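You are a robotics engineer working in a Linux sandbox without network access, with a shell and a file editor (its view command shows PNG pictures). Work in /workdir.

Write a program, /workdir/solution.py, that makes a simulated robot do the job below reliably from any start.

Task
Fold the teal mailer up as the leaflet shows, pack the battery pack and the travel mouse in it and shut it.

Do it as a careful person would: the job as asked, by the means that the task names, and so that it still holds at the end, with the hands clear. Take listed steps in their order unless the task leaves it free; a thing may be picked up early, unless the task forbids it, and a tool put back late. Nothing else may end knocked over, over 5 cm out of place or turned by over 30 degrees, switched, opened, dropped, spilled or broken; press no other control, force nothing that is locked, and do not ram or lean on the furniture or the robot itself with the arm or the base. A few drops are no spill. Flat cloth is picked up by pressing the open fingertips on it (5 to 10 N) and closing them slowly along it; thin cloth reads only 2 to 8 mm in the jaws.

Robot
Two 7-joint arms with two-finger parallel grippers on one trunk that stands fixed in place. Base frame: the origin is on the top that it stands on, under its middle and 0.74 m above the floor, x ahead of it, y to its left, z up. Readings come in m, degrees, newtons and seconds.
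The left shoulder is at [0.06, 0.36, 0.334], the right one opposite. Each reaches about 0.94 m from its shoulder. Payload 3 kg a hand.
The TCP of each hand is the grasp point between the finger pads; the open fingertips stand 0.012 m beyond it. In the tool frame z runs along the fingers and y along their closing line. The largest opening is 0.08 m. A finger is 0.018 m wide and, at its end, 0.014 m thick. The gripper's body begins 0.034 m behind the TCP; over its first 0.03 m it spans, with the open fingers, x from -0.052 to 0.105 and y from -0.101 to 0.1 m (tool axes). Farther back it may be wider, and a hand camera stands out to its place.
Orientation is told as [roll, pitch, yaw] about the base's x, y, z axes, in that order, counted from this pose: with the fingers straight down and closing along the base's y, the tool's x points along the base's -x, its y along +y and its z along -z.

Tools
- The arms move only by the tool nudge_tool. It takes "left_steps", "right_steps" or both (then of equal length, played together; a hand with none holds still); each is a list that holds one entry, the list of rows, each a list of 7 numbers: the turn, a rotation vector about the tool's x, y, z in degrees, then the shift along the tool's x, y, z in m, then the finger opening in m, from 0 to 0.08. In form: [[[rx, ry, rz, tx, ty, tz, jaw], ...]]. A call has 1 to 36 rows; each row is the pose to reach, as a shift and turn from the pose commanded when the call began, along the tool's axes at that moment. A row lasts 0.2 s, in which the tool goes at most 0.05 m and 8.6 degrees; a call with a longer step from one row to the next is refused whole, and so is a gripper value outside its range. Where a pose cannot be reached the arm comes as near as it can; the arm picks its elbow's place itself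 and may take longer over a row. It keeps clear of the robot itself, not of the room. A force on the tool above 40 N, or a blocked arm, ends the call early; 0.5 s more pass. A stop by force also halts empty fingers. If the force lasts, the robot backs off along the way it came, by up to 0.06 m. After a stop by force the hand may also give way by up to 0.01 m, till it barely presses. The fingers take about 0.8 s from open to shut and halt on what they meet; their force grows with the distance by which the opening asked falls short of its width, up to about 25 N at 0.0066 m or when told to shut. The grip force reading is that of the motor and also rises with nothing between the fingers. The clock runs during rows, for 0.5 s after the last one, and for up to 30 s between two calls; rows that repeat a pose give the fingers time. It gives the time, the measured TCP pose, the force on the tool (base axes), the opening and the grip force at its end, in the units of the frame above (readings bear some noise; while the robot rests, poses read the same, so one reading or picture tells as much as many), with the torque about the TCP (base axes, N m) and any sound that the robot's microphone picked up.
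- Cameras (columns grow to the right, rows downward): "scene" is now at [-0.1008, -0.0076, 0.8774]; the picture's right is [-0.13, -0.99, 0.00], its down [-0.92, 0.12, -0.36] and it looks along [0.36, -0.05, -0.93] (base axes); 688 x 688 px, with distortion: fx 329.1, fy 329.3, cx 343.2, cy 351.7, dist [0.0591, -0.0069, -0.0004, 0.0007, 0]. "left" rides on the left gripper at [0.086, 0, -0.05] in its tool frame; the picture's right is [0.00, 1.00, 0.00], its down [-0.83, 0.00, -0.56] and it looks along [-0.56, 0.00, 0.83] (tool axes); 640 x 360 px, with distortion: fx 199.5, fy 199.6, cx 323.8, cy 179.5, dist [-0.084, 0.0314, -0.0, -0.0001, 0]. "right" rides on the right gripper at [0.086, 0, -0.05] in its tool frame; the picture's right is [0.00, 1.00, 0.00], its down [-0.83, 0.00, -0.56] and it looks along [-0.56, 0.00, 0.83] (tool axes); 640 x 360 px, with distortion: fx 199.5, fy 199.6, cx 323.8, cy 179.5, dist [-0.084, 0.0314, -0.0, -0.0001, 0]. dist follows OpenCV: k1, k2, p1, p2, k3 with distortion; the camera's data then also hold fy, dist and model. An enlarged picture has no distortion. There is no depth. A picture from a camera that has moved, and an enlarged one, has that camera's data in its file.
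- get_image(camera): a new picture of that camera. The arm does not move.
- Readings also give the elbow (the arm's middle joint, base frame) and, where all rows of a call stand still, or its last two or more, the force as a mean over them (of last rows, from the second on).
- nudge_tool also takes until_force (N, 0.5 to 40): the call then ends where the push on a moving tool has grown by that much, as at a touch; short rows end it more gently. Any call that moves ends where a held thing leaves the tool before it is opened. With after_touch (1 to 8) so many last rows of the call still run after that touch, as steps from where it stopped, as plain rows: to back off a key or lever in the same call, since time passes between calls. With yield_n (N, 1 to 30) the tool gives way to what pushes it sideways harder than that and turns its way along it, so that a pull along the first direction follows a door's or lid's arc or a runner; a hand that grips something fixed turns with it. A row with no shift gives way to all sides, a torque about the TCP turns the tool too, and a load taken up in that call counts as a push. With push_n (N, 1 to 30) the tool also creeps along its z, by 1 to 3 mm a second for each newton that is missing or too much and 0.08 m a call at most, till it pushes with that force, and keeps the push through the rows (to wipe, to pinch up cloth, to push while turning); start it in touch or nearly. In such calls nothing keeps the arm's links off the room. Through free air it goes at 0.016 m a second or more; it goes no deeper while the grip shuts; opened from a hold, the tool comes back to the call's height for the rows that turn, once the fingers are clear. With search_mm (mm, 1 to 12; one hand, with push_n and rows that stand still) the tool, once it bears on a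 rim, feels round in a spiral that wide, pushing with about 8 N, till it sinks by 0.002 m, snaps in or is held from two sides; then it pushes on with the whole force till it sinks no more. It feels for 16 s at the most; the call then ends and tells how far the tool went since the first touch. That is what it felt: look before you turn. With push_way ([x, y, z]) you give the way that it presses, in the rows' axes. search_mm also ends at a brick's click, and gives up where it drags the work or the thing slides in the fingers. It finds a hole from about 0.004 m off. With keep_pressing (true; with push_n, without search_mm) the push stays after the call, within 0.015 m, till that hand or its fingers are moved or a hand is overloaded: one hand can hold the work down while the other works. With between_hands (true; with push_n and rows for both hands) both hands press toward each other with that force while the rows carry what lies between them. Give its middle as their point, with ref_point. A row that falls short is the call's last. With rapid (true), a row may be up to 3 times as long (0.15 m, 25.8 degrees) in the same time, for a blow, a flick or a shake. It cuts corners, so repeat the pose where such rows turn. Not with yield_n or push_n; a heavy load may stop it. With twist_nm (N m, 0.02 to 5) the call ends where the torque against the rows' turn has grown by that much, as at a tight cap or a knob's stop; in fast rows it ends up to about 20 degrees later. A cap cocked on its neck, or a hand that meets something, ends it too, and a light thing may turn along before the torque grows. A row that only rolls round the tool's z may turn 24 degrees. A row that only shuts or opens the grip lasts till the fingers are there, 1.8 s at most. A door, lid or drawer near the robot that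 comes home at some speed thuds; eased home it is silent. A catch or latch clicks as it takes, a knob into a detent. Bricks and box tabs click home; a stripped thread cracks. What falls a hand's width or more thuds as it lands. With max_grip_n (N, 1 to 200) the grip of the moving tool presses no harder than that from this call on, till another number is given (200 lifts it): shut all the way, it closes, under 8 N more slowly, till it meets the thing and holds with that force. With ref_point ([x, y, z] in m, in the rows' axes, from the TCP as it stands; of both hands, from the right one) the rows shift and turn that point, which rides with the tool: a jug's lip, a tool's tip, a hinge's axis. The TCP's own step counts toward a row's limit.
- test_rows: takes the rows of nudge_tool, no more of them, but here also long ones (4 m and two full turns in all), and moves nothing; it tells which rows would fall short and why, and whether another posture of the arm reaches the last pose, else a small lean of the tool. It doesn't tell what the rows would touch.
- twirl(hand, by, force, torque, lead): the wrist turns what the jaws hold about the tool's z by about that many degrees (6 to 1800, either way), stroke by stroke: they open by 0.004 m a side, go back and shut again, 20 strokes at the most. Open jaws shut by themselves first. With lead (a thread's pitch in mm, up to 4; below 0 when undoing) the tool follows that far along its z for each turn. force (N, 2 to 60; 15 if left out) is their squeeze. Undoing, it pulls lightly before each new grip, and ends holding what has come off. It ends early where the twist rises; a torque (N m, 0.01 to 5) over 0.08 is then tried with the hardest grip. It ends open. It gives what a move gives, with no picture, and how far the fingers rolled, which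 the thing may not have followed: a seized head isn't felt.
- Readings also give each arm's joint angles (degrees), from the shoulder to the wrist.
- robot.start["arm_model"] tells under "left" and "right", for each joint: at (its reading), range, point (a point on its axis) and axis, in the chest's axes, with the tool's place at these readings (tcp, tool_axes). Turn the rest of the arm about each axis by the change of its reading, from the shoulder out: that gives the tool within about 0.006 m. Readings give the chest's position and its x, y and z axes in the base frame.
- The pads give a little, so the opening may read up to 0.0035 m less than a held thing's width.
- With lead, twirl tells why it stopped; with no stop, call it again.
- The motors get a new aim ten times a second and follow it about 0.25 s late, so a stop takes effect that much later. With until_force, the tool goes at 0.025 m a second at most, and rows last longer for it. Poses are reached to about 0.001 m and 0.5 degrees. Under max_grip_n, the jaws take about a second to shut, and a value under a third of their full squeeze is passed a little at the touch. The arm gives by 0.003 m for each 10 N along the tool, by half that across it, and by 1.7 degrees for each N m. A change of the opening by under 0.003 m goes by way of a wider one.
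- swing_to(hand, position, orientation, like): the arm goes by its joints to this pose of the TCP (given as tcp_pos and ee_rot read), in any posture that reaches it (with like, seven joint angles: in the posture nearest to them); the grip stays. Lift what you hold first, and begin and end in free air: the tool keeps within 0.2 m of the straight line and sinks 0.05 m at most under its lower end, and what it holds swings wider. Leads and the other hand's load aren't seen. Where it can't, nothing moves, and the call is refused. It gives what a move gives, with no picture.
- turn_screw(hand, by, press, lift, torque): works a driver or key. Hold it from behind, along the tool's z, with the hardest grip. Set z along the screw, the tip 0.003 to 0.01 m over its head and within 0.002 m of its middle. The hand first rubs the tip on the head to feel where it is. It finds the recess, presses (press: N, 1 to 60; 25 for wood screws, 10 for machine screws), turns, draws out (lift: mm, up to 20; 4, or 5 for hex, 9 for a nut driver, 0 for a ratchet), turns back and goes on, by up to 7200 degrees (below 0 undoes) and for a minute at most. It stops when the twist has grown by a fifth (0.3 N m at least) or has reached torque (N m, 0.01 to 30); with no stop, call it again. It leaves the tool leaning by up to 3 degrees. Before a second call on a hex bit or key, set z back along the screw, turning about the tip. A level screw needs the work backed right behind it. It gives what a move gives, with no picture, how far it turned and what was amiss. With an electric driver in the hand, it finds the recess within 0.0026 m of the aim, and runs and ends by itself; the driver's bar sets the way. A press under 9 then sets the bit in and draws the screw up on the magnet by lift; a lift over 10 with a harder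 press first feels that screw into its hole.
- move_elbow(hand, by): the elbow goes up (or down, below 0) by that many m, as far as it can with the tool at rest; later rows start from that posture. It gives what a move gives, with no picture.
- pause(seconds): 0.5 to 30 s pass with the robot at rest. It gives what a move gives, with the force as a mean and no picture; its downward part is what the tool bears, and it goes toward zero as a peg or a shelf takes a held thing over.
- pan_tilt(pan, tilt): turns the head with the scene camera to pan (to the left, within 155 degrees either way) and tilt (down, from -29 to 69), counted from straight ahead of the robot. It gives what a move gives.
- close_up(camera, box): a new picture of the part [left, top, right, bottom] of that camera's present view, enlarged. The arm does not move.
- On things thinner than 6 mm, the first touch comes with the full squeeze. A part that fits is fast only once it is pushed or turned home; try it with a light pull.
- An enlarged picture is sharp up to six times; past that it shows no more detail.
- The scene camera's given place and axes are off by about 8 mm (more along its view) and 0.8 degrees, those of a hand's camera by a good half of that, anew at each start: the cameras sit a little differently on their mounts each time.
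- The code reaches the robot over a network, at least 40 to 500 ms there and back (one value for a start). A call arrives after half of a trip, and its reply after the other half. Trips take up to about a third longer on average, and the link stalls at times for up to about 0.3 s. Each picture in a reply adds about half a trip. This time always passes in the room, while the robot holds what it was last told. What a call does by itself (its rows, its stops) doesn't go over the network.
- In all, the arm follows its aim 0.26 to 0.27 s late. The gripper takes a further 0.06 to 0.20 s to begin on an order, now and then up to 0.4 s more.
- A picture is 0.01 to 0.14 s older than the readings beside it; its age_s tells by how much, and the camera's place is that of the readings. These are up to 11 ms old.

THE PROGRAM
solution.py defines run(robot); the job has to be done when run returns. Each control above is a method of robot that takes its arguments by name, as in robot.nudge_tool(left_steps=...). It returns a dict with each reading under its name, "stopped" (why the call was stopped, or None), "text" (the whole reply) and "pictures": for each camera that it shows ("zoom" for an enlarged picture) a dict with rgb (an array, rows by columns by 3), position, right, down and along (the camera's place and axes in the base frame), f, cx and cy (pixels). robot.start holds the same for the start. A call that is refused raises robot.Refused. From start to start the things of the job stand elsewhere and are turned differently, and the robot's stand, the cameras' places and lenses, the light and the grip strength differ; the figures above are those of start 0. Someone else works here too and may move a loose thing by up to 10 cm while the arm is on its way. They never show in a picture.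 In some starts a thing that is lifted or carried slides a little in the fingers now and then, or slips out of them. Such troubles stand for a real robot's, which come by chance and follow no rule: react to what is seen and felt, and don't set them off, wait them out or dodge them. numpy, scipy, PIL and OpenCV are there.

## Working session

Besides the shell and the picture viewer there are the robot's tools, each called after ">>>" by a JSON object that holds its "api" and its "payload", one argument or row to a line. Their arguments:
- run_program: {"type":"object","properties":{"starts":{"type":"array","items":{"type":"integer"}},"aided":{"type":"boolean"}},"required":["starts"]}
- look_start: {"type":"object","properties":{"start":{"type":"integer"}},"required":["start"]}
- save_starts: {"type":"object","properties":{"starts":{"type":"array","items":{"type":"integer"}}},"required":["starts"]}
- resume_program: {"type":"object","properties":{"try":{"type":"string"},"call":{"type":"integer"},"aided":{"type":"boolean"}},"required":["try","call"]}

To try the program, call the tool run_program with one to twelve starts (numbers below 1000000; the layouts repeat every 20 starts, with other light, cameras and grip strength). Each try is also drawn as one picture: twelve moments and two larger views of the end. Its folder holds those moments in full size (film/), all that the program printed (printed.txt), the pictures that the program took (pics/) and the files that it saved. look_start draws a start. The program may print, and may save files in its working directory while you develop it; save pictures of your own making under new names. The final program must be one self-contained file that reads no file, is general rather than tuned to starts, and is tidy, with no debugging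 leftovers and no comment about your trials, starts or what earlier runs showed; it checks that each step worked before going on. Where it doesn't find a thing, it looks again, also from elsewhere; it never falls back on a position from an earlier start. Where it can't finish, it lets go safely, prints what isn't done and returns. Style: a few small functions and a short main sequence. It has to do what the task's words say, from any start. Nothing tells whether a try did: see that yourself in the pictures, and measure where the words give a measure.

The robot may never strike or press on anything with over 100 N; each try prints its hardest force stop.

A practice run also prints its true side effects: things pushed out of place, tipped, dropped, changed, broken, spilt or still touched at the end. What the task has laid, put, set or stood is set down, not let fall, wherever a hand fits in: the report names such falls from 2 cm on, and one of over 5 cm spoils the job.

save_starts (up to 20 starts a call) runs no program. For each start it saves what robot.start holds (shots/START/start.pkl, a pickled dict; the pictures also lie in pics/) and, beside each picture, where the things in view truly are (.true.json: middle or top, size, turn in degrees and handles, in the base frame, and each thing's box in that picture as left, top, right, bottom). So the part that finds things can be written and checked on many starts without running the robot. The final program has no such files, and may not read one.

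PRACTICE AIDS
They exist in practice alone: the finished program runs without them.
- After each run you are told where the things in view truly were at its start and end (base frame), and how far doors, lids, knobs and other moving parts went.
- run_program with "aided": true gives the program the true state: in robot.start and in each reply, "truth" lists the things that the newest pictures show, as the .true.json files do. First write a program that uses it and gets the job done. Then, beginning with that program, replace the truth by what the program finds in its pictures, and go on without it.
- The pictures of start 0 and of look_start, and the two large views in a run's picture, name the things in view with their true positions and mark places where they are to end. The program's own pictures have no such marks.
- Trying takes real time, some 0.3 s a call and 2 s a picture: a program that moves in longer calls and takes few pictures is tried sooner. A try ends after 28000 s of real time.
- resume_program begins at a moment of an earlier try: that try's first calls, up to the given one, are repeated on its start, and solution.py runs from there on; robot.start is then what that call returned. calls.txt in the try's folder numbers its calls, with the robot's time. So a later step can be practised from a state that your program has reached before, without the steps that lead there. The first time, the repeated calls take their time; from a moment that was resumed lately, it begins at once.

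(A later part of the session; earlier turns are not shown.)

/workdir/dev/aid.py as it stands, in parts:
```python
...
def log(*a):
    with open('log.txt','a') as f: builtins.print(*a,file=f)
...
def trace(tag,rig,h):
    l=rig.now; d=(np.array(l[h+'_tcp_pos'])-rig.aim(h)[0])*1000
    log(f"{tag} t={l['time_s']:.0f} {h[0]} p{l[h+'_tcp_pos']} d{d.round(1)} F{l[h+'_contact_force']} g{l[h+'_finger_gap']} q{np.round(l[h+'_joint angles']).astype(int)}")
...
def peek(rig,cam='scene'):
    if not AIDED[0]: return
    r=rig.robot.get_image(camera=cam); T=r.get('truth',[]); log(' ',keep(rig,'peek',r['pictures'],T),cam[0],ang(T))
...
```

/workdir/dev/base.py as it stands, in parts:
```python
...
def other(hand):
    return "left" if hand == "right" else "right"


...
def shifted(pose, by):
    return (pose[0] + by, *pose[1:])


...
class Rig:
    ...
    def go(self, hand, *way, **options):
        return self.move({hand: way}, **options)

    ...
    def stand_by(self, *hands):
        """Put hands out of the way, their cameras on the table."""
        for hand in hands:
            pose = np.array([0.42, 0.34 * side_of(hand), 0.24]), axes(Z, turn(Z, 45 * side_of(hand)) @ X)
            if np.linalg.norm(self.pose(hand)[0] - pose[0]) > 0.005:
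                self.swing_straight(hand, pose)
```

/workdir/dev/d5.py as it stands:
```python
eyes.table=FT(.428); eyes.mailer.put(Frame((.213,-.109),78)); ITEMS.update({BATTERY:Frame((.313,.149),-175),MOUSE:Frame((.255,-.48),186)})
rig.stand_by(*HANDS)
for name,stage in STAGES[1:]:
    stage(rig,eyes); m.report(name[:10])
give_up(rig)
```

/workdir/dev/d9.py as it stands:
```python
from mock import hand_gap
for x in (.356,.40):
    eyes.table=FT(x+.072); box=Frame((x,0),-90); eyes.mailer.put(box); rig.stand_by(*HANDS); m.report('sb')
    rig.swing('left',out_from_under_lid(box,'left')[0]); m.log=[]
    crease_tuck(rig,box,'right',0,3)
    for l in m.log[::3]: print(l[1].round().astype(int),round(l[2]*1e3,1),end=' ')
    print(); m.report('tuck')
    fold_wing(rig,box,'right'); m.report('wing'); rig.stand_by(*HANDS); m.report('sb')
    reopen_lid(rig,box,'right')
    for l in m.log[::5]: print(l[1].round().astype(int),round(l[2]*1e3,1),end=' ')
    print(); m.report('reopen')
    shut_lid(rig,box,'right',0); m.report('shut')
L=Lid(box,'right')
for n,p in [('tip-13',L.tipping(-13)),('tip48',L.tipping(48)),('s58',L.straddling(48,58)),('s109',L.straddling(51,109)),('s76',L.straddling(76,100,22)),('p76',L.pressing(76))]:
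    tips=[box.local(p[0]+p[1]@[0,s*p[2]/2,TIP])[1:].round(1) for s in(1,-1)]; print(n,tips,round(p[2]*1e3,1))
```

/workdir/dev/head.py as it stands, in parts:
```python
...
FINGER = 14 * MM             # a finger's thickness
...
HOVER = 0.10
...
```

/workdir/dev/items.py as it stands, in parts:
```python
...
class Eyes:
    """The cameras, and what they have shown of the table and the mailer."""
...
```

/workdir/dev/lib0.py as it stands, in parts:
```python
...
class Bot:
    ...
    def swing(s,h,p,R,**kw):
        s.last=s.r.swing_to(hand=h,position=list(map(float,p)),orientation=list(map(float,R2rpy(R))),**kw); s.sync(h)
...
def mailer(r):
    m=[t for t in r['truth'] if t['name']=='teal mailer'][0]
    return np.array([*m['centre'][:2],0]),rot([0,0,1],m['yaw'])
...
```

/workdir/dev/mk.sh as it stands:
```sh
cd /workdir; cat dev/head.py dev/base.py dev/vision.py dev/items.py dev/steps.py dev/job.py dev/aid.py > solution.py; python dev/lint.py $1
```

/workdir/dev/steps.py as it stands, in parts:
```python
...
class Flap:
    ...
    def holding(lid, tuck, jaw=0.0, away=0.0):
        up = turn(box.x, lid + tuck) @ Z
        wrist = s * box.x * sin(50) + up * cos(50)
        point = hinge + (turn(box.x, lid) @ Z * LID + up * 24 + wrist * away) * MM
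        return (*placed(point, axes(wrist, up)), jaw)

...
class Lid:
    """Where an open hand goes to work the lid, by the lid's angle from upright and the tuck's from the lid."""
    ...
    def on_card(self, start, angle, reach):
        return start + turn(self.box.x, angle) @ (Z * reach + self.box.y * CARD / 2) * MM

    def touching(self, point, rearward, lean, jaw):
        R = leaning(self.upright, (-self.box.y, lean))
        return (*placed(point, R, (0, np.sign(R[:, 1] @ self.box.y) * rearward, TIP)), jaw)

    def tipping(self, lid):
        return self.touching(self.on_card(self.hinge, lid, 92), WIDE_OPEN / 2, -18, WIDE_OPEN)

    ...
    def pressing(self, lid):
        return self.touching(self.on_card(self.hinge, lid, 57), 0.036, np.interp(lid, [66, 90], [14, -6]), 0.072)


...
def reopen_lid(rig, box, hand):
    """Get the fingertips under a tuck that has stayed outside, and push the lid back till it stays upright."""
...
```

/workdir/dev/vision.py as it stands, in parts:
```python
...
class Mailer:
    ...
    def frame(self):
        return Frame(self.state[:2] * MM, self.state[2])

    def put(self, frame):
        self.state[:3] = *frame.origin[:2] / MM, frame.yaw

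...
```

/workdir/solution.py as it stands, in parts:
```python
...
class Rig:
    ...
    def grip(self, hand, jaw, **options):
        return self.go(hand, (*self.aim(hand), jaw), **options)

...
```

```bash
cd /workdir; python - <<'E'
import sys; sys.path.insert(0,'dev'); from ed import F
with F('steps') as f:
    f.sub('''    rig.go(hand, holding(-7, 57, 0.03, 100), step=0.016)
''','''    rig.go(hand, holding(-7, 57, 0.03, 40), shifted(holding(-7, 57, 0.03, 50), (s * box.x + Z) * 0.04), step=0.016)
''')
    f.sub('''    lid, holder = Lid(box, hand), other(hand)
    hold_from_side(rig, box, holder)
''','''    lid, holder = Lid(box, hand), other(hand)
''')
    f.sub('''

def hold_from_side(''','''
    def lifting(self, at):
        return self.touching(self.on_card(self.hinge, at, 126), FINGER, 22, 0.0)


def hold_from_side(''')
    f.put('reopen_lid','''def reopen_lid(rig, box, hand):
    """Get the fingertips under a tuck that has stayed outside, and push the lid back till it stays upright."""
    way = [Lid(box, hand).lifting(at) for at in np.linspace(80, 0, 21)]
    before, after = shifted(way[0], -box.y * 0.035), shifted(way[-1], -box.y * 0.1)
    rig.swing(hand, shifted(before, Z * HOVER))
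    rig.go(hand, before, *way, step=0.012)
    trace('reopened', rig, hand); peek(rig, other(hand))
    rig.go(hand, after, shifted(after, Z * 0.06), step=0.016)
    rig.stand_by(hand)
''')
with F('job') as f:
    f.sub('''        if attempt:
            reopen_lid''','''        hold_from_side(rig, mailer.frame(), "left")
        if attempt:
            reopen_lid''')
E
cat >> dev/aid.py <<'E'
_tuck_in,_survey2=tuck_in,Eyes.survey; SABO=[False]
def survey2(s): _survey2(s); SABO[0]=AIDED[0] and any(np.abs(s.mailer.state[:3]-p).max()<3.5 for p in SPOIL)
def tuck_in(rig,lid,hand,standing):
    if not SABO[0]: return _tuck_in(rig,lid,hand,standing)
    SABO[0]=False; log('SPOILT ON PURPOSE'); way=[lid.tipping(at) for at in np.linspace(standing-13,48,18)]
    rig.swing(hand,shifted(way[0],Z*HOVER)); rig.go(hand,*way,step=.01)
    return rig.go(hand,lid.touching(lid.on_card(lid.hinge,76,57),.04,-18,.08),lid.pressing(80),step=.006)
Eyes.survey=survey2; SPOIL=[(335.5,-29,127),(272.8,8.3,102.4),(305,-87,103.3)]
E
sh dev/mk.sh; sed -i 's/^    reopen_lid/    hold_from_side(rig,box,"left"); m.log=[]; reopen_lid/' dev/d9.py; python dev/dry.py dev/d9.py | grep -v "^sb" | cut -c1-420; python dev/dry.py dev/d5.py | tail -2; grep -n "class Lid" -A32 dev/steps.py | tail -12
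```

```text
lint ok 1821 lines
[ 27 -22  -8 158  70  46  55] 0.0 [ 30 -16  -6 157  77  43  51] 0.0 [ 33 -10  -4 154  85  40  46] 0.0 [ 35  -4  -2 151  92  38  41] 0.0 [ 33   0  -4 146  83  44  52] 0.0 [ 36  -3  -2 150  98  36  32] 0.0 [ 37  -3  -1 151 114  32  11] 0.0 [ 36  -2   0 151 129  33 -10] 0.0 [ 36  -1   0 153 142  37 -30] 0.0 [ 35   0  -1 155 151  45 -47] 0.0 [ 35   3  -1 159 159  59 -66] 0.0 [ 35   9  -2 161 163  76 -81] 0.0 [ 35   3  -1
tuck       t  27 n10 | r err0 q4<169 q5 70..163 q6 32..76 q7 -81..55 ey0.41 gap23
wing       t  51 n16 | r err0 q4<156 q5 78..104 q6 55..66 q7 19..27 ey0.36 gap73
[ 66 -10   2 156 -40  32  12] 0.0 [ 64   0   2 155 -52  26  24] 0.0 [ 63   9   0 151 -65  22  34] 0.0 [ 60   6  -1 151 -59  22  25] 0.0 [ 59   1  -1 151 -50  25  13] 0.0 [ 57  -1  -2 149 -44  26   4] 0.0 [ 55   0  -4 145 -41  26  -4] 0.0 [ 56  -2  -3 147 -41  27  -1] 0.0 [ 60  -9   0 152 -39  32   3] 0.0 
reopen     t  83 n26 | r err0 q4<159 q5 -65..-0 q6 21..46 q7 -132..36 ey0.36 gap53
shut       t 136 n39 | l err0 q4<160 q5 94..107 q6 76..78 q7 4..4 ey0.33 | r err0 q4<147 q5 -35..19 q6 12..69 q7 -56..-2 ey0.31 gap38
[ 24 -14  -7 151  69  49  54] 0.0 [ 26  -9  -5 149  75  46  51] 0.0 [ 29  -4  -3 147  82  43  47] 0.0 [ 31   2  -1 144  88  41  43] 0.0 [ 29   6  -3 139  80  47  54] 0.0 [ 31   3  -1 143  94  38  34] 0.0 [ 32   2   0 145 108  34  14] 0.0 [ 33   3   0 145 123  33  -7] 0.0 [ 33   4  -1 146 136  37 -27] 0.0 [ 33   5  -1 148 146  44 -44] 0.0 [ 33   8  -2 152 155  57 -63] 0.0 [ 33  13  -3 155 159  73 -79] 0.0 [ 33   8  -2
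tuck       t 162 n49 | r err0 q4<163 q5 69..159 q6 33..73 q7 -79..54 ey0.38 gap23
wing       t 186 n55 | r err0 q4<149 q5 77..99 q6 55..67 q7 22..29 ey0.35 gap73
[ 61  -7   2 153 -41  30   8] 0.0 [ 59   2   1 152 -54  24  20] 0.0 [ 58  11  -1 148 -66  20  30] 0.0 [ 55   8  -1 147 -59  21  20] 0.0 [ 53   4  -1 147 -50  23   8] 0.0 [ 52   2  -2 145 -43  25  -1] 0.0 [ 50   4  -3 140 -39  25  -9] 0.0 [ 51   2  -2 143 -40  26  -6] 0.0 [ 54  -5   1 148 -39  29  -2] 0.0 
reopen     t 218 n65 | r err0 q4<159 q5 -66..-0 q6 19..46 q7 -132..31 ey0.36 gap53
shut       t 271 n78 | l err0 q4<153 q5 92..104 q6 75..78 q7 8..8 ey0.33 | r err0 q4<144 q5 -28..17 q6 12..71 q7 -58..-12 ey0.29 gap38
tip-13 [array([  1.1, 174.2]), array([ 77.2, 149.5])] 80.0
tip48 [array([-88.5, 147.6]), array([-12.4, 122.9])] 80.0
s58 [array([-57.1, 122.3]), array([13.6, 99.5])] 74.3
s109 [array([-40. ,  93.9]), array([11.6, 97.2])] 51.7
s76 [array([-49.9,  63.8]), array([ 0.1, 75.4])] 51.3
p76 [array([-71.6,  68.3]), array([ 0.1, 75.4])] 72.0
the tuck a t 696 n256 | l err0 q4<163 q5 -74..0 q6 8..46 q7 -132..33 ey0.36 | r err0 q4<169 q5 -0..163 q6 32..76 q7 -132..62 ey0.40 gap23
shutting t t 765 n275 | l err0 q4<161 q5 0..107 q6 46..78 q7 -132..7 ey0.36 | r err0 q4<159 q5 -36..19 q6 12..69 q7 -132..-1 ey0.36 gap41
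628-        return self.touching(on_tuck, -jaw / 2, np.degrees(np.arcsin(span[2] / jaw)), jaw)
629-
630-    def pressing(self, lid):
631-        return self.touching(self.on_card(self.hinge, lid, 57), 0.036, np.interp(lid, [66, 90], [14, -6]), 0.072)
632-
633-    def lifting(self, at):
634-        return self.touching(self.on_card(self.hinge, at, 126), FINGER, 22, 0.0)
635-
636-
637-def hold_from_side(rig, box, hand):
638-    """Bear down on a side wall with the hand nearly level, clear of the lid."""
639-    out = box.side(hand) * box.x
```

```bash
cd /workdir; cp solution.py dev/sol_084.py
```

```text
(no output)
```

>>> {"api": "run_program", "payload": {
  "starts": [40,45,58,72,93,95,83,86,88,82,87,97],
  "aided": true
}}

```text
start 40: the program ran to its end; ended at 838 s after 466 calls; force stops 1, the hardest at 40 N; side effects: none; picture: runs/084_start40/film.png
truly, at the start (base frame, m): teal mailer middle [0.306, -0.037, 0.002], turned 110.0 degrees; battery pack middle [0.272, 0.32, 0.008], turned -108.0 degrees; teal mailer inside top [0.302, -0.038, 0.003], turned 110.0 degrees; travel mouse middle [0.305, -0.38, 0.013], turned 96.0 degrees; teal mailer right front ear middle [0.346, 0.095, 0.002], turned to -0.0 degrees (shut 90.0, open 0.0); teal mailer front wall middle [0.384, -0.009, 0.002], turned to 0.0 degrees (shut 90.0, open 0.0); teal mailer left inner wall middle [0.369, -0.212, 0.002], turned to 0.0 degrees (shut 90.0, open 0.0); teal mailer left front ear middle [0.421, -0.114, 0.002], turned to -0.0 degrees (shut 90.0, open 0.0); teal mailer left wall top middle [0.358, -0.181, 0.002], turned to 0.0 degrees (shut 90.0, open 0.0); teal mailer right outer wall middle [0.265, 0.076, 0.002], turned to -0.0 degrees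 (shut 90.0, open 0.0); teal mailer right wall top middle [0.254, 0.107, 0.002], turned to 0.0 degrees (shut 90.0, open 0.0); teal mailer right inner wall middle [0.243, 0.138, 0.002], turned to 0.0 degrees (shut 90.0, open 0.0); teal mailer left outer wall middle [0.347, -0.15, 0.002], turned to -0.0 degrees (shut 90.0, open 0.0); teal mailer left back ear middle [0.267, -0.169, 0.002], turned to 0.0 degrees (shut 90.0, open 0.0)
truly, at the end (base frame, m): teal mailer middle [0.397, 0.0, 0.002], turned -91.0 degrees; teal mailer left wall top middle [0.398, 0.088, 0.061], turned to 88.8 degrees (shut 90.0, open 0.0); teal mailer right wall top middle [0.397, -0.088, 0.061], turned to 89.1 degrees (shut 90.0, open 0.0); teal mailer left outer wall middle [0.398, 0.091, 0.031], turned to 89.5 degrees (shut 90.0, open 0.0); teal mailer right outer wall middle [0.397, -0.091, 0.031], turned to 89.5 degrees (shut 90.0, open 0.0); teal mailer left inner wall middle [0.398, 0.084, 0.032], turned to 90.5 degrees (shut 90.0, open 0.0); teal mailer right inner wall middle [0.397, -0.084, 0.032], turned to 90.3 degrees (shut 90.0, open 0.0); teal mailer left lid wing middle [0.399, 0.077, 0.037], turned to 95.3 degrees (shut 90.0, open 0.0); teal mailer right lid wing middle [0.398, -0.076, 0.037], turned to 98.0 degrees (shut 90.0, open 0.0); red trackball ball middle [0.153, -0.482, 0.024], turned 154.0 degrees; small white dish middle [0.153, -0.482, 0.01], turned 154.0 degrees; teal mailer lid middle [0.398, 0.0, 0.058], turned to 91.5 degrees (shut 90.0, open 0.0); teal mailer back wall middle [0.451, -0.001, 0.031], turned to 91.1 degrees (shut 90.0, open 0.0); teal mailer tuck flap middle [0.346, 0.0, 0.03], turned to 88.1 degrees (shut 90.0, open 0.0); teal mailer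 front wall middle [0.343, 0.001, 0.031], turned to 89.4 degrees (shut 90.0, open 0.0)
truly, parts that move: teal mailer right front ear turns from 90 (shut) to 0 (open) degrees: -0 at the start, -27.9 to 161 on the way, 89.5 at the end; teal mailer front wall turns from 90 (shut) to 0 (open) degrees: 0 at the start, 0 to 146.5 on the way, 89.4 at the end; teal mailer left inner wall turns from 90 (shut) to 0 (open) degrees: 0 at the start, 0 to 109 on the way, 90.5 at the end; teal mailer left front ear turns from 90 (shut) to 0 (open) degrees: -0 at the start, -27.9 to 164 on the way, 89.4 at the end; teal mailer left wall top turns from 90 (shut) to 0 (open) degrees: 0 at the start, -0.3 to 98.4 on the way, 88.8 at the end; teal mailer right outer wall turns from 90 (shut) to 0 (open) degrees: -0 at the start, -0.1 to 90.3 on the way, 89.5 at the end; teal mailer right wall top turns from 90 (shut) to 0 (open) degrees: 0 at the start, -0.4 to 91.6 on the way, 89.1 at the end; teal mailer right inner wall turns from 90 (shut) to 0 (open) degrees: 0 at the start, 0 to 112 on the way, 90.3 at the end
The mailer is folded, packed and shut.

start 45: the program ran to its end; ended at 806 s after 453 calls; force stops 0; side effects: none; picture: runs/084_start45/film.png
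truly, at the start (base frame, m): teal mailer middle [0.372, -0.025, 0.002], turned 93.0 degrees; battery pack middle [0.228, 0.159, 0.008], turned 80.0 degrees; teal mailer inside top [0.368, -0.026, 0.003], turned 93.0 degrees; travel mouse middle [0.305, -0.38, 0.013], turned 96.0 degrees; teal mailer left inner wall middle [0.38, -0.211, 0.002], turned to 0.0 degrees (shut 90.0, open 0.0); teal mailer left wall top middle [0.378, -0.179, 0.002], turned to 0.0 degrees (shut 90.0, open 0.0); teal mailer left front ear middle [0.459, -0.133, 0.002], turned to -0.0 degrees (shut 90.0, open 0.0); teal mailer left outer wall middle [0.377, -0.146, 0.002], turned to -0.0 degrees (shut 90.0, open 0.0); teal mailer right front ear middle [0.449, 0.089, 0.002], turned to -0.0 degrees (shut 90.0, open 0.0); teal mailer left back ear middle [0.294, -0.14, 0.002], turned to 0.0 degrees (shut 90.0, open 0.0); teal mailer right inner wall middle [0.363, 0.16, 0.002], turned to 0.0 degrees (shut 90.0, open 0.0); teal mailer front wall middle [0.455, -0.022, 0.002], turned to -0.0 degrees (shut 90.0, open 0.0); teal mailer right wall top middle [0.365, 0.128, 0.002], turned to 0.0 degrees (shut 90.0, open 0.0); teal mailer right outer wall middle [0.366, 0.095, 0.002], turned to -0.0 degrees (shut 90.0, open 0.0); teal mailer left lid wing middle [0.21, -0.134, 0.002], turned to 0.0 degrees (shut 90.0, open 0.0)
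truly, at the end (base frame, m): teal mailer middle [0.398, -0.002, 0.002], turned -91.0 degrees; teal mailer right wall top middle [0.396, -0.09, 0.061], turned to 89.4 degrees (shut 90.0, open 0.0); teal mailer left wall top middle [0.399, 0.086, 0.061], turned to 89.1 degrees (shut 90.0, open 0.0); teal mailer right outer wall middle [0.396, -0.093, 0.031], turned to 89.5 degrees (shut 90.0, open 0.0); teal mailer left outer wall middle [0.399, 0.089, 0.031], turned to 89.5 degrees (shut 90.0, open 0.0); teal mailer right inner wall middle [0.396, -0.086, 0.032], turned to 89.9 degrees (shut 90.0, open 0.0); teal mailer right lid wing middle [0.397, -0.079, 0.037], turned to 97.6 degrees (shut 90.0, open 0.0); teal mailer left inner wall middle [0.399, 0.082, 0.032], turned to 90.2 degrees (shut 90.0, open 0.0); teal mailer left lid wing middle [0.399, 0.075, 0.037], turned to 96.9 degrees (shut 90.0, open 0.0); teal mailer lid middle [0.398, -0.002, 0.058], turned to 91.3 degrees (shut 90.0, open 0.0); red trackball ball middle [0.152, -0.516, 0.024], turned 178.0 degrees; small white dish middle [0.152, -0.516, 0.01], turned 178.0 degrees; teal mailer back wall middle [0.451, -0.003, 0.031], turned to 91.2 degrees (shut 90.0, open 0.0); teal mailer tuck flap middle [0.346, -0.001, 0.03], turned to 88.2 degrees (shut 90.0, open 0.0); teal mailer front wall middle [0.343, -0.001, 0.031], turned to 89.2 degrees (shut 90.0, open 0.0)
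truly, parts that move: teal mailer left inner wall turns from 90 (shut) to 0 (open) degrees: 0 at the start, 0 to 108.7 on the way, 90.2 at the end; teal mailer left wall top turns from 90 (shut) to 0 (open) degrees: 0 at the start, -0.2 to 98.5 on the way, 89.1 at the end; teal mailer left front ear turns from 90 (shut) to 0 (open) degrees: -0 at the start, -24 to 163.8 on the way, 89.5 at the end; teal mailer left outer wall turns from 90 (shut) to 0 (open) degrees: -0 at the start, -0.2 to 90.4 on the way, 89.5 at the end; teal mailer right front ear turns from 90 (shut) to 0 (open) degrees: -0 at the start, -24 to 161 on the way, 89.5 at the end; teal mailer left back ear turns from 90 (shut) to 0 (open) degrees: 0 at the start, 0 to 166.6 on the way, 89.5 at the end; teal mailer right inner wall turns from 90 (shut) to 0 (open) degrees: 0 at the start, 0 to 110.6 on the way, 89.9 at the end; teal mailer front wall turns from 90 (shut) to 0 (open) degrees: -0 at the start, -0 to 146.7 on the way, 89.2 at the end
The mailer is folded, packed and shut.

start 58: the program ran to its end; ended at 886 s after 462 calls; force stops 1, the hardest at 40 N; side effects: none; picture: runs/084_start58/film.png
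truly, at the start (base frame, m): teal mailer middle [0.28, -0.054, 0.002], turned 87.0 degrees; battery pack middle [0.104, 0.174, 0.008], turned -4.0 degrees; teal mailer inside top [0.276, -0.054, 0.003], turned 87.0 degrees; travel mouse middle [0.305, -0.38, 0.013], turned 96.0 degrees; teal mailer right front ear middle [0.368, 0.053, 0.002], turned to -0.0 degrees (shut 90.0, open 0.0); teal mailer left front ear middle [0.356, -0.169, 0.002], turned to -0.0 degrees (shut 90.0, open 0.0); teal mailer front wall middle [0.363, -0.058, 0.002], turned to 0.0 degrees (shut 90.0, open 0.0); teal mailer left inner wall middle [0.27, -0.239, 0.002], turned to 0.0 degrees (shut 90.0, open 0.0); teal mailer left wall top middle [0.272, -0.207, 0.002], turned to 0.0 degrees (shut 90.0, open 0.0); teal mailer left outer wall middle [0.274, -0.174, 0.002], turned to -0.0 degrees (shut 90.0, open 0.0); teal mailer right outer wall middle [0.286, 0.066, 0.002], turned to -0.0 degrees (shut 90.0, open 0.0); teal mailer right wall top middle [0.288, 0.099, 0.002], turned to 0.0 degrees (shut 90.0, open 0.0); teal mailer right inner wall middle [0.29, 0.131, 0.002], turned to 0.0 degrees (shut 90.0, open 0.0)
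truly, at the end (base frame, m): teal mailer middle [0.4, 0.0, 0.002], turned -91.0 degrees; teal mailer left wall top middle [0.402, 0.088, 0.061], turned to 88.9 degrees (shut 90.0, open 0.0); teal mailer right wall top middle [0.398, -0.088, 0.061], turned to 88.9 degrees (shut 90.0, open 0.0); teal mailer left outer wall middle [0.402, 0.091, 0.031], turned to 89.5 degrees (shut 90.0, open 0.0); teal mailer right outer wall middle [0.398, -0.091, 0.031], turned to 89.5 degrees (shut 90.0, open 0.0); teal mailer left inner wall middle [0.402, 0.084, 0.032], turned to 90.4 degrees (shut 90.0, open 0.0); teal mailer right inner wall middle [0.398, -0.084, 0.032], turned to 90.4 degrees (shut 90.0, open 0.0); teal mailer left lid wing middle [0.402, 0.077, 0.037], turned to 96.5 degrees (shut 90.0, open 0.0); teal mailer right lid wing middle [0.399, -0.077, 0.037], turned to 96.8 degrees (shut 90.0, open 0.0); teal mailer lid middle [0.4, 0.0, 0.058], turned to 91.3 degrees (shut 90.0, open 0.0); teal mailer back wall middle [0.453, -0.001, 0.031], turned to 91.2 degrees (shut 90.0, open 0.0); red trackball ball middle [0.133, -0.527, 0.024], turned -153.0 degrees; teal mailer tuck flap middle [0.349, 0.001, 0.03], turned to 88.2 degrees (shut 90.0, open 0.0); teal mailer front wall middle [0.346, 0.001, 0.031], turned to 89.2 degrees (shut 90.0, open 0.0); small white dish middle [0.133, -0.527, 0.01], turned -153.0 degrees
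truly, parts that move: teal mailer right front ear turns from 90 (shut) to 0 (open) degrees: -0 at the start, -23.9 to 161.7 on the way, 89.5 at the end; teal mailer left front ear turns from 90 (shut) to 0 (open) degrees: -0 at the start, -23.9 to 164.8 on the way, 89.5 at the end; teal mailer front wall turns from 90 (shut) to 0 (open) degrees: 0 at the start, 0 to 146.6 on the way, 89.2 at the end; teal mailer left inner wall turns from 90 (shut) to 0 (open) degrees: 0 at the start, 0 to 112.7 on the way, 90.4 at the end; teal mailer left wall top turns from 90 (shut) to 0 (open) degrees: 0 at the start, -0.2 to 98.3 on the way, 88.9 at the end; teal mailer left outer wall turns from 90 (shut) to 0 (open) degrees: -0 at the start, -0 to 90.4 on the way, 89.5 at the end; teal mailer right outer wall turns from 90 (shut) to 0 (open) degrees: -0 at the start, -0.1 to 90.4 on the way, 89.5 at the end; teal mailer right wall top turns from 90 (shut) to 0 (open) degrees: 0 at the start, -0.4 to 91.2 on the way, 88.9 at the end
The mailer is folded, packed and shut.

start 72: the program ran to its end; ended at 921 s after 463 calls; force stops 0; side effects: none; picture: runs/084_start72/film.png
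truly, at the start (base frame, m): teal mailer middle [0.277, -0.026, 0.002], turned 120.0 degrees; battery pack middle [0.238, 0.323, 0.008], turned -106.0 degrees; teal mailer inside top [0.273, -0.028, 0.003], turned 120.0 degrees; travel mouse middle [0.305, -0.38, 0.013], turned 96.0 degrees; teal mailer left inner wall middle [0.369, -0.187, 0.002], turned to 0.0 degrees (shut 90.0, open 0.0); teal mailer left wall top middle [0.353, -0.159, 0.002], turned to 0.0 degrees (shut 90.0, open 0.0); teal mailer left front ear middle [0.403, -0.082, 0.002], turned to -0.0 degrees (shut 90.0, open 0.0); teal mailer left outer wall middle [0.337, -0.131, 0.002], turned to -0.0 degrees (shut 90.0, open 0.0); teal mailer left back ear middle [0.261, -0.163, 0.002], turned to 0.0 degrees (shut 90.0, open 0.0); teal mailer front wall middle [0.349, 0.015, 0.002], turned to 0.0 degrees (shut 90.0, open 0.0); teal mailer right front ear middle [0.293, 0.111, 0.002], turned to -0.0 degrees (shut 90.0, open 0.0); teal mailer left lid wing middle [0.183, -0.196, 0.002], turned to 0.0 degrees (shut 90.0, open 0.0); teal mailer back wall middle [0.204, -0.068, 0.002], turned to -0.0 degrees (shut 90.0, open 0.0)
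truly, at the end (base frame, m): teal mailer middle [0.397, 0.0, 0.002], turned -91.0 degrees; teal mailer left wall top middle [0.398, 0.088, 0.061], turned to 88.7 degrees (shut 90.0, open 0.0); teal mailer right wall top middle [0.395, -0.087, 0.061], turned to 88.2 degrees (shut 90.0, open 0.0); teal mailer left outer wall middle [0.398, 0.091, 0.031], turned to 89.5 degrees (shut 90.0, open 0.0); teal mailer right outer wall middle [0.395, -0.091, 0.031], turned to 89.5 degrees (shut 90.0, open 0.0); teal mailer left inner wall middle [0.398, 0.084, 0.032], turned to 90.6 degrees (shut 90.0, open 0.0); teal mailer right inner wall middle [0.395, -0.083, 0.032], turned to 91.1 degrees (shut 90.0, open 0.0); teal mailer left lid wing middle [0.399, 0.078, 0.037], turned to 95.8 degrees (shut 90.0, open 0.0); teal mailer right lid wing middle [0.397, -0.076, 0.037], turned to 97.6 degrees (shut 90.0, open 0.0); red trackball ball middle [0.158, -0.46, 0.024], turned -156.0 degrees; small white dish middle [0.158, -0.46, 0.01], turned -156.0 degrees; teal mailer lid middle [0.398, 0.0, 0.058], turned to 91.6 degrees (shut 90.0, open 0.0); teal mailer back wall middle [0.45, 0.0, 0.031], turned to 91.0 degrees (shut 90.0, open 0.0); teal mailer tuck flap middle [0.346, 0.001, 0.03], turned to 88.0 degrees (shut 90.0, open 0.0); teal mailer front wall middle [0.343, 0.001, 0.031], turned to 89.5 degrees (shut 90.0, open 0.0)
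truly, parts that move: teal mailer left inner wall turns from 90 (shut) to 0 (open) degrees: 0 at the start, 0 to 109.2 on the way, 90.6 at the end; teal mailer left wall top turns from 90 (shut) to 0 (open) degrees: 0 at the start, -0.2 to 98.3 on the way, 88.7 at the end; teal mailer left front ear turns from 90 (shut) to 0 (open) degrees: -0 at the start, -23.3 to 164 on the way, 89.5 at the end; teal mailer left outer wall turns from 90 (shut) to 0 (open) degrees: -0 at the start, -0.1 to 90.4 on the way, 89.5 at the end; teal mailer left back ear turns from 90 (shut) to 0 (open) degrees: 0 at the start, -0.1 to 163.9 on the way, 89.8 at the end; teal mailer front wall turns from 90 (shut) to 0 (open) degrees: 0 at the start, 0 to 146.4 on the way, 89.5 at the end; teal mailer right front ear turns from 90 (shut) to 0 (open) degrees: -0 at the start, -23.3 to 164.1 on the way, 89.5 at the end; teal mailer left lid wing turns from 90 (shut) to 0 (open) degrees: 0 at the start, 0 to 161.6 on the way, 95.8 at the end
The mailer is folded, packed and shut.

start 93: the program ran to its end; ended at 875 s after 470 calls; force stops 0; side effects: none; picture: runs/084_start93/film.png
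truly, at the start (base frame, m): teal mailer middle [0.331, -0.098, 0.002], turned 126.0 degrees; battery pack middle [0.352, 0.16, 0.008], turned 147.0 degrees; teal mailer inside top [0.328, -0.1, 0.003], turned 126.0 degrees; travel mouse middle [0.305, -0.48, 0.013], turned 96.0 degrees; teal mailer left inner wall middle [0.44, -0.248, 0.002], turned to 0.0 degrees (shut 90.0, open 0.0); teal mailer left front ear middle [0.463, -0.139, 0.002], turned to -0.0 degrees (shut 90.0, open 0.0); teal mailer front wall middle [0.398, -0.049, 0.002], turned to 0.0 degrees (shut 90.0, open 0.0); teal mailer left wall top middle [0.421, -0.222, 0.002], turned to 0.0 degrees (shut 90.0, open 0.0); teal mailer left outer wall middle [0.402, -0.195, 0.002], turned to -0.0 degrees (shut 90.0, open 0.0); teal mailer left back ear middle [0.33, -0.236, 0.002], turned to 0.0 degrees (shut 90.0, open 0.0); teal mailer right front ear middle [0.332, 0.04, 0.002], turned to -0.0 degrees (shut 90.0, open 0.0); teal mailer left lid wing middle [0.256, -0.277, 0.002], turned to 0.0 degrees (shut 90.0, open 0.0)
truly, at the end (base frame, m): teal mailer middle [0.396, -0.002, 0.002], turned -90.0 degrees; teal mailer right wall top middle [0.397, -0.09, 0.061], turned to 88.2 degrees (shut 90.0, open 0.0); teal mailer left wall top middle [0.396, 0.085, 0.061], turned to 88.7 degrees (shut 90.0, open 0.0); teal mailer right outer wall middle [0.397, -0.093, 0.031], turned to 89.5 degrees (shut 90.0, open 0.0); teal mailer left outer wall middle [0.396, 0.089, 0.031], turned to 89.5 degrees (shut 90.0, open 0.0); teal mailer right inner wall middle [0.397, -0.086, 0.032], turned to 91.1 degrees (shut 90.0, open 0.0); teal mailer right lid wing middle [0.398, -0.079, 0.037], turned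 to 96.0 degrees (shut 90.0, open 0.0); teal mailer left inner wall middle [0.396, 0.082, 0.032], turned to 90.6 degrees (shut 90.0, open 0.0); teal mailer left lid wing middle [0.398, 0.076, 0.037], turned to 93.8 degrees (shut 90.0, open 0.0); teal mailer lid middle [0.398, -0.002, 0.058], turned to 92.3 degrees (shut 90.0, open 0.0); teal mailer back wall middle [0.45, -0.002, 0.031], turned to 90.2 degrees (shut 90.0, open 0.0); teal mailer tuck flap middle [0.346, -0.002, 0.03], turned to 87.2 degrees (shut 90.0, open 0.0); teal mailer front wall middle [0.343, -0.002, 0.031], turned to 90.2 degrees (shut 90.0, open 0.0)
truly, parts that move: teal mailer left inner wall turns from 90 (shut) to 0 (open) degrees: 0 at the start, 0 to 113.7 on the way, 90.6 at the end; teal mailer left front ear turns from 90 (shut) to 0 (open) degrees: -0 at the start, -21.3 to 164.1 on the way, 89.5 at the end; teal mailer front wall turns from 90 (shut) to 0 (open) degrees: 0 at the start, 0 to 145.7 on the way, 90.2 at the end; teal mailer left wall top turns from 90 (shut) to 0 (open) degrees: 0 at the start, -0.3 to 95.9 on the way, 88.7 at the end; teal mailer left outer wall turns from 90 (shut) to 0 (open) degrees: -0 at the start, -0 to 90.5 on the way, 89.5 at the end; teal mailer left back ear turns from 90 (shut) to 0 (open) degrees: 0 at the start, 0 to 165.7 on the way, 89.5 at the end; teal mailer right front ear turns from 90 (shut) to 0 (open) degrees: -0 at the start, -21.3 to 163.2 on the way, 89.5 at the end; teal mailer left lid wing turns from 90 (shut) to 0 (open) degrees: 0 at the start, 0 to 162.9 on the way, 93.8 at the end
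The mailer is folded, packed and shut.

start 95: the program ran to its end; ended at 323 s after 164 calls; force stops 0; side effects: none; picture: runs/084_start95/film.png
truly, at the start (base frame, m): teal mailer middle [0.3, 0.21, 0.002], turned 75.0 degrees; battery pack middle [0.312, 0.546, 0.008], turned 105.0 degrees; teal mailer inside top [0.296, 0.211, 0.003], turned 75.0 degrees; travel mouse middle [0.164, -0.145, 0.013], turned -160.0 degrees; teal mailer left front ear middle [0.351, 0.082, 0.002], turned to -0.0 degrees (shut 90.0, open 0.0); teal mailer front wall middle [0.38, 0.189, 0.002], turned to 0.0 degrees (shut 90.0, open 0.0); teal mailer left outer wall middle [0.269, 0.094, 0.002], turned to -0.0 degrees (shut 90.0, open 0.0); teal mailer left wall top middle [0.261, 0.062, 0.002], turned to 0.0 degrees (shut 90.0, open 0.0); teal mailer left inner wall middle [0.252, 0.031, 0.002], turned to 0.0 degrees (shut 90.0, open 0.0); teal mailer right front ear middle [0.408, 0.297, 0.002], turned to -0.0 degrees (shut 90.0, open 0.0); teal mailer right inner wall middle [0.347, 0.39, 0.002], turned to 0.0 degrees (shut 90.0, open 0.0); teal mailer right wall top middle [0.339, 0.358, 0.002], turned to 0.0 degrees (shut 90.0, open 0.0); teal mailer left back ear middle [0.192, 0.124, 0.002], turned to 0.0 degrees (shut 90.0, open 0.0); teal mailer right outer wall middle [0.331, 0.327, 0.002], turned to -0.0 degrees (shut 90.0, open 0.0); teal mailer back wall middle [0.219, 0.232, 0.002], turned to -0.0 degrees (shut 90.0, open 0.0); teal mailer right back ear middle [0.249, 0.339, 0.002], turned to 0.0 degrees (shut 90.0, open 0.0)
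truly, at the end (base frame, m): teal mailer middle [0.356, 0.078, 0.002], turned -115.0 degrees; battery pack middle [0.312, 0.546, 0.008], turned 105.0 degrees; teal mailer inside top [0.36, 0.076, 0.003], turned -115.0 degrees; travel mouse middle [0.309, -0.369, 0.013], turned 134.0 degrees; teal mailer left inner wall middle [0.435, 0.246, 0.002], turned to 0.2 degrees (shut 90.0, open 0.0); teal mailer left front ear middle [0.349, 0.204, 0.029], turned to -11.5 degrees (shut 90.0, open 0.0); teal mailer left wall top middle [0.422, 0.217, 0.002], turned to -0.2 degrees (shut 90.0, open 0.0); teal mailer left outer wall middle [0.408, 0.187, 0.002], turned to 0.2 degrees (shut 90.0, open 0.0); teal mailer left back ear middle [0.478, 0.143, 0.002], turned to 1.3 degrees (shut 90.0, open 0.0); teal mailer front wall middle [0.306, 0.102, 0.031], turned to 87.1 degrees (shut 90.0, open 0.0); teal mailer right lid wing middle [0.463, -0.084, 0.0], turned to -1.5 degrees (shut 90.0, open 0.0); teal mailer left lid wing middle [0.549, 0.099, 0.001], turned to 1.3 degrees (shut 90.0, open 0.0); teal mailer right back ear middle [0.392, -0.038, 0.025], turned to 84.1 degrees (shut 90.0, open 0.0); teal mailer right inner wall middle [0.277, -0.09, 0.002], turned to -0.0 degrees (shut 90.0, open 0.0); teal mailer back wall middle [0.432, 0.042, 0.002], turned to -0.3 degrees (shut 90.0, open 0.0); teal mailer right wall top middle [0.291, -0.061, 0.002], turned to -0.0 degrees (shut 90.0, open 0.0)
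truly, parts that move: teal mailer left front ear turns from 90 (shut) to 0 (open) degrees: -0 at the start, -25.5 to -0 on the way, -11.5 at the end; teal mailer front wall turns from 90 (shut) to 0 (open) degrees: 0 at the start, 0 to 145.5 on the way, 87.1 at the end; teal mailer left outer wall turns from 90 (shut) to 0 (open) degrees: -0 at the start, -0 to 0.3 on the way, 0.2 at the end; teal mailer left wall top turns from 90 (shut) to 0 (open) degrees: 0 at the start, -0.3 to 0 on the way, -0.2 at the end; teal mailer left inner wall turns from 90 (shut) to 0 (open) degrees: 0 at the start, 0 to 0.3 on the way, 0.2 at the end; teal mailer right front ear turns from 90 (shut) to 0 (open) degrees: -0 at the start, -25.5 to 164 on the way, 85.2 at the end; teal mailer right inner wall turns from 90 (shut) to 0 (open) degrees: 0 at the start, 0 to 0 on the way, -0 at the end; teal mailer right wall top turns from 90 (shut) to 0 (open) degrees: 0 at the start, 0 to 0 on the way, -0 at the end
Stopped: the mailer could not be carried to its place. Not done: the ears, the back wall and the left side, the right side, packing the battery pack, packing the travel mouse, the left wing, the tuck and the right wing, shutting the lid.

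start 83: the program ran to its end; ended at 878 s after 476 calls; force stops 2, the hardest at 40 N; side effects: none; picture: runs/084_start83/film.png
truly, at the start (base frame, m): teal mailer middle [0.29, -0.15, 0.002], turned 68.0 degrees; battery pack middle [0.174, 0.094, 0.008], turned 115.0 degrees; teal mailer inside top [0.286, -0.148, 0.003], turned 68.0 degrees; travel mouse middle [0.305, -0.48, 0.013], turned 96.0 degrees; teal mailer left front ear middle [0.324, -0.284, 0.002], turned to -0.0 degrees (shut 90.0, open 0.0); teal mailer left inner wall middle [0.22, -0.322, 0.002], turned to 0.0 degrees (shut 90.0, open 0.0); teal mailer left wall top middle [0.232, -0.292, 0.002], turned to 0.0 degrees (shut 90.0, open 0.0); teal mailer left outer wall middle [0.245, -0.262, 0.002], turned to -0.0 degrees (shut 90.0, open 0.0); teal mailer right front ear middle [0.407, -0.078, 0.002], turned to -0.0 degrees (shut 90.0, open 0.0); teal mailer front wall middle [0.367, -0.181, 0.002], turned to 0.0 degrees (shut 90.0, open 0.0); teal mailer left back ear middle [0.172, -0.222, 0.002], turned to 0.0 degrees (shut 90.0, open 0.0); teal mailer right wall top middle [0.347, -0.008, 0.002], turned to 0.0 degrees (shut 90.0, open 0.0); teal mailer right outer wall middle [0.335, -0.038, 0.002], turned to -0.0 degrees (shut 90.0, open 0.0); teal mailer right inner wall middle [0.359, 0.022, 0.002], turned to 0.0 degrees (shut 90.0, open 0.0)
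truly, at the end (base frame, m): teal mailer middle [0.395, -0.003, 0.002], turned -91.0 degrees; teal mailer right wall top middle [0.394, -0.091, 0.061], turned to 87.8 degrees (shut 90.0, open 0.0); teal mailer left wall top middle [0.396, 0.085, 0.061], turned to 88.0 degrees (shut 90.0, open 0.0); teal mailer right outer wall middle [0.394, -0.094, 0.031], turned to 89.5 degrees (shut 90.0, open 0.0); teal mailer left outer wall middle [0.396, 0.088, 0.031], turned to 89.5 degrees (shut 90.0, open 0.0); teal mailer right inner wall middle [0.394, -0.087, 0.032], turned to 91.5 degrees (shut 90.0, open 0.0); teal mailer right lid wing middle [0.395, -0.08, 0.037], turned to 97.9 degrees (shut 90.0, open 0.0); teal mailer left inner wall middle [0.396, 0.081, 0.032], turned to 91.3 degrees (shut 90.0, open 0.0); teal mailer left lid wing middle [0.397, 0.075, 0.037], turned to 93.6 degrees (shut 90.0, open 0.0); teal mailer lid middle [0.396, -0.003, 0.058], turned to 91.9 degrees (shut 90.0, open 0.0); teal mailer back wall middle [0.449, -0.004, 0.031], turned to 90.7 degrees (shut 90.0, open 0.0); teal mailer tuck flap middle [0.344, -0.002, 0.03], turned to 87.6 degrees (shut 90.0, open 0.0); teal mailer front wall middle [0.341, -0.002, 0.031], turned to 89.8 degrees (shut 90.0, open 0.0); red trackball ball middle [0.151, -0.554, 0.024], turned 175.0 degrees; small white dish middle [0.151, -0.554, 0.01], turned 175.0 degrees
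truly, parts that move: teal mailer left front ear turns from 90 (shut) to 0 (open) degrees: -0 at the start, -24.3 to 163.6 on the way, 89.5 at the end; teal mailer left inner wall turns from 90 (shut) to 0 (open) degrees: 0 at the start, 0 to 118.3 on the way, 91.3 at the end; teal mailer left wall top turns from 90 (shut) to 0 (open) degrees: 0 at the start, -0.2 to 94.8 on the way, 88 at the end; teal mailer left outer wall turns from 90 (shut) to 0 (open) degrees: -0 at the start, -0 to 90.4 on the way, 89.5 at the end; teal mailer right front ear turns from 90 (shut) to 0 (open) degrees: -0 at the start, -24.3 to 162 on the way, 89.5 at the end; teal mailer front wall turns from 90 (shut) to 0 (open) degrees: 0 at the start, 0 to 146.8 on the way, 89.8 at the end; teal mailer left back ear turns from 90 (shut) to 0 (open) degrees: 0 at the start, 0 to 164 on the way, 89.5 at the end; teal mailer right wall top turns from 90 (shut) to 0 (open) degrees: 0 at the start, -0.4 to 91.7 on the way, 87.8 at the end
The mailer is folded, packed and shut.

start 86: the program ran to its end; ended at 750 s after 424 calls; force stops 1, the hardest at 40 N; side effects: none; picture: runs/084_start86/film.png
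truly, at the start (base frame, m): teal mailer middle [0.138, -0.151, 0.002], turned -74.0 degrees; battery pack middle [0.279, -0.453, 0.008], turned -140.0 degrees; teal mailer inside top [0.142, -0.15, 0.003], turned -74.0 degrees; travel mouse middle [0.115, 0.177, 0.013], turned -86.0 degrees; keypad leaflet middle [0.639, -0.19, 0.133], turned -90.0 degrees; teal mailer tuck flap middle [0.373, -0.086, 0.002], turned to -0.0 degrees (shut 90.0, open 0.0); mailer leaflet middle [0.639, 0.24, 0.133], turned -90.0 degrees; teal mailer lid middle [0.297, -0.107, 0.002], turned to -0.0 degrees (shut 90.0, open 0.0); teal mailer right lid wing middle [0.325, -0.204, 0.002], turned to 0.0 degrees (shut 90.0, open 0.0); teal mailer left lid wing middle [0.271, -0.009, 0.002], turned to 0.0 degrees (shut 90.0, open 0.0); teal mailer back wall middle [0.219, -0.129, 0.002], turned to -0.0 degrees (shut 90.0, open 0.0)
truly, at the end (base frame, m): teal mailer middle [0.4, -0.001, 0.002], turned -90.0 degrees; battery pack middle [0.364, -0.425, 0.02], turned -156.0 degrees; teal mailer inside top [0.404, -0.001, 0.003], turned -90.0 degrees; travel mouse middle [0.392, -0.381, 0.013], turned -173.0 degrees; teal mailer right lid wing middle [0.471, -0.102, 0.112], turned to 0.0 degrees (shut 90.0, open 0.0); teal mailer left lid wing middle [0.471, 0.1, 0.112], turned to 0.1 degrees (shut 90.0, open 0.0); mailer leaflet middle [0.639, 0.24, 0.133], turned -90.0 degrees; red trackball ball middle [0.24, 0.294, 0.024], turned 5.0 degrees; small white dish middle [0.24, 0.294, 0.01], turned 5.0 degrees; keypad leaflet middle [0.64, -0.19, 0.133], turned -90.0 degrees; teal mailer right wall top middle [0.4, -0.089, 0.061], turned to 88.3 degrees (shut 90.0, open 0.0); teal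 mailer left wall top middle [0.4, 0.087, 0.061], turned to 87.7 degrees (shut 90.0, open 0.0); blue test plug middle [0.408, 0.545, 0.006], turned -90.0 degrees; teal mailer right outer wall middle [0.4, -0.092, 0.031], turned to 89.5 degrees (shut 90.0, open 0.0); teal mailer left outer wall middle [0.4, 0.09, 0.031], turned to 89.5 degrees (shut 90.0, open 0.0); teal mailer right back ear middle [0.434, -0.089, 0.032], turned to 89.4 degrees (shut 90.0, open 0.0)
truly, parts that move: teal mailer tuck flap turns from 90 (shut) to 0 (open) degrees: -0 at the start, -8.1 to 2.6 on the way, -1.3 at the end; teal mailer lid turns from 90 (shut) to 0 (open) degrees: -0 at the start, -6 to 9.9 on the way, -5.4 at the end; teal mailer right lid wing turns from 90 (shut) to 0 (open) degrees: 0 at the start, -0.1 to 0.3 on the way, 0 at the end; teal mailer left lid wing turns from 90 (shut) to 0 (open) degrees: 0 at the start, -0.1 to 0.4 on the way, 0.1 at the end; teal mailer back wall turns from 90 (shut) to 0 (open) degrees: -0 at the start, -0.1 to 92.5 on the way, 83.9 at the end; teal mailer right back ear turns from 90 (shut) to 0 (open) degrees: 0 at the start, 0 to 165 on the way, 89.4 at the end; teal mailer right inner wall turns from 90 (shut) to 0 (open) degrees: 0 at the start, 0 to 118.3 on the way, 91 at the end; teal mailer right wall top turns from 90 (shut) to 0 (open) degrees: 0 at the start, -0.4 to 90.8 on the way, 88.3 at the end
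Stopped: the battery pack was not found. Not done: packing the battery pack, packing the travel mouse, the left wing, the tuck and the right wing, shutting the lid.

start 88: the program ran to its end; ended at 536 s after 292 calls; force stops 1, the hardest at 40 N; side effects: none; picture: runs/084_start88/film.png
truly, at the start (base frame, m): teal mailer middle [0.313, -0.104, 0.002], turned 91.0 degrees; battery pack middle [0.291, 0.206, 0.008], turned -37.0 degrees; teal mailer inside top [0.309, -0.104, 0.003], turned 91.0 degrees; travel mouse middle [0.305, -0.48, 0.013], turned 96.0 degrees; teal mailer right front ear middle [0.393, 0.008, 0.002], turned to -0.0 degrees (shut 90.0, open 0.0); teal mailer front wall middle [0.396, -0.103, 0.002], turned to 0.0 degrees (shut 90.0, open 0.0); teal mailer left inner wall middle [0.315, -0.29, 0.002], turned to 0.0 degrees (shut 90.0, open 0.0); teal mailer left wall top middle [0.315, -0.258, 0.002], turned to 0.0 degrees (shut 90.0, open 0.0); teal mailer left front ear middle [0.396, -0.214, 0.002], turned to -0.0 degrees (shut 90.0, open 0.0); teal mailer right outer wall middle [0.311, 0.016, 0.002], turned to -0.0 degrees (shut 90.0, open 0.0); teal mailer right wall top middle [0.311, 0.049, 0.002], turned to 0.0 degrees (shut 90.0, open 0.0); teal mailer right inner wall middle [0.31, 0.081, 0.002], turned to 0.0 degrees (shut 90.0, open 0.0); teal mailer left outer wall middle [0.314, -0.225, 0.002], turned to -0.0 degrees (shut 90.0, open 0.0)
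truly, at the end (base frame, m): teal mailer middle [0.399, -0.003, 0.002], turned -90.0 degrees; battery pack middle [0.386, 0.291, 0.008], turned -14.0 degrees; teal mailer inside top [0.403, -0.003, 0.003], turned -90.0 degrees; travel mouse middle [0.305, -0.48, 0.013], turned 96.0 degrees; teal mailer tuck flap middle [0.488, -0.004, 0.188], turned to -1.2 degrees (shut 90.0, open 0.0); teal mailer left lid wing middle [0.471, 0.097, 0.112], turned to 1.0 degrees (shut 90.0, open 0.0); teal mailer lid middle [0.471, -0.004, 0.111], turned to -5.6 degrees (shut 90.0, open 0.0); teal mailer left wall top middle [0.4, 0.084, 0.061], turned to 87.5 degrees (shut 90.0, open 0.0); teal mailer right lid wing middle [0.47, -0.105, 0.112], turned to 1.1 degrees (shut 90.0, open 0.0); teal mailer left inner wall middle [0.4, 0.081, 0.032], turned to 91.8 degrees (shut 90.0, open 0.0); teal mailer left outer wall middle [0.4, 0.088, 0.031], turned to 89.5 degrees (shut 90.0, open 0.0); teal mailer left front ear middle [0.368, 0.085, 0.031], turned to 89.4 degrees (shut 90.0, open 0.0); teal mailer right inner wall middle [0.399, -0.185, 0.024], turned to -0.9 degrees (shut 90.0, open 0.0); teal mailer front wall middle [0.343, -0.003, 0.031], turned to 86.0 degrees (shut 90.0, open 0.0); teal mailer back wall middle [0.457, -0.004, 0.031], turned to 83.6 degrees (shut 90.0, open 0.0); teal mailer right wall top middle [0.399, -0.156, 0.009], turned to 20.4 degrees (shut 90.0, open 0.0)
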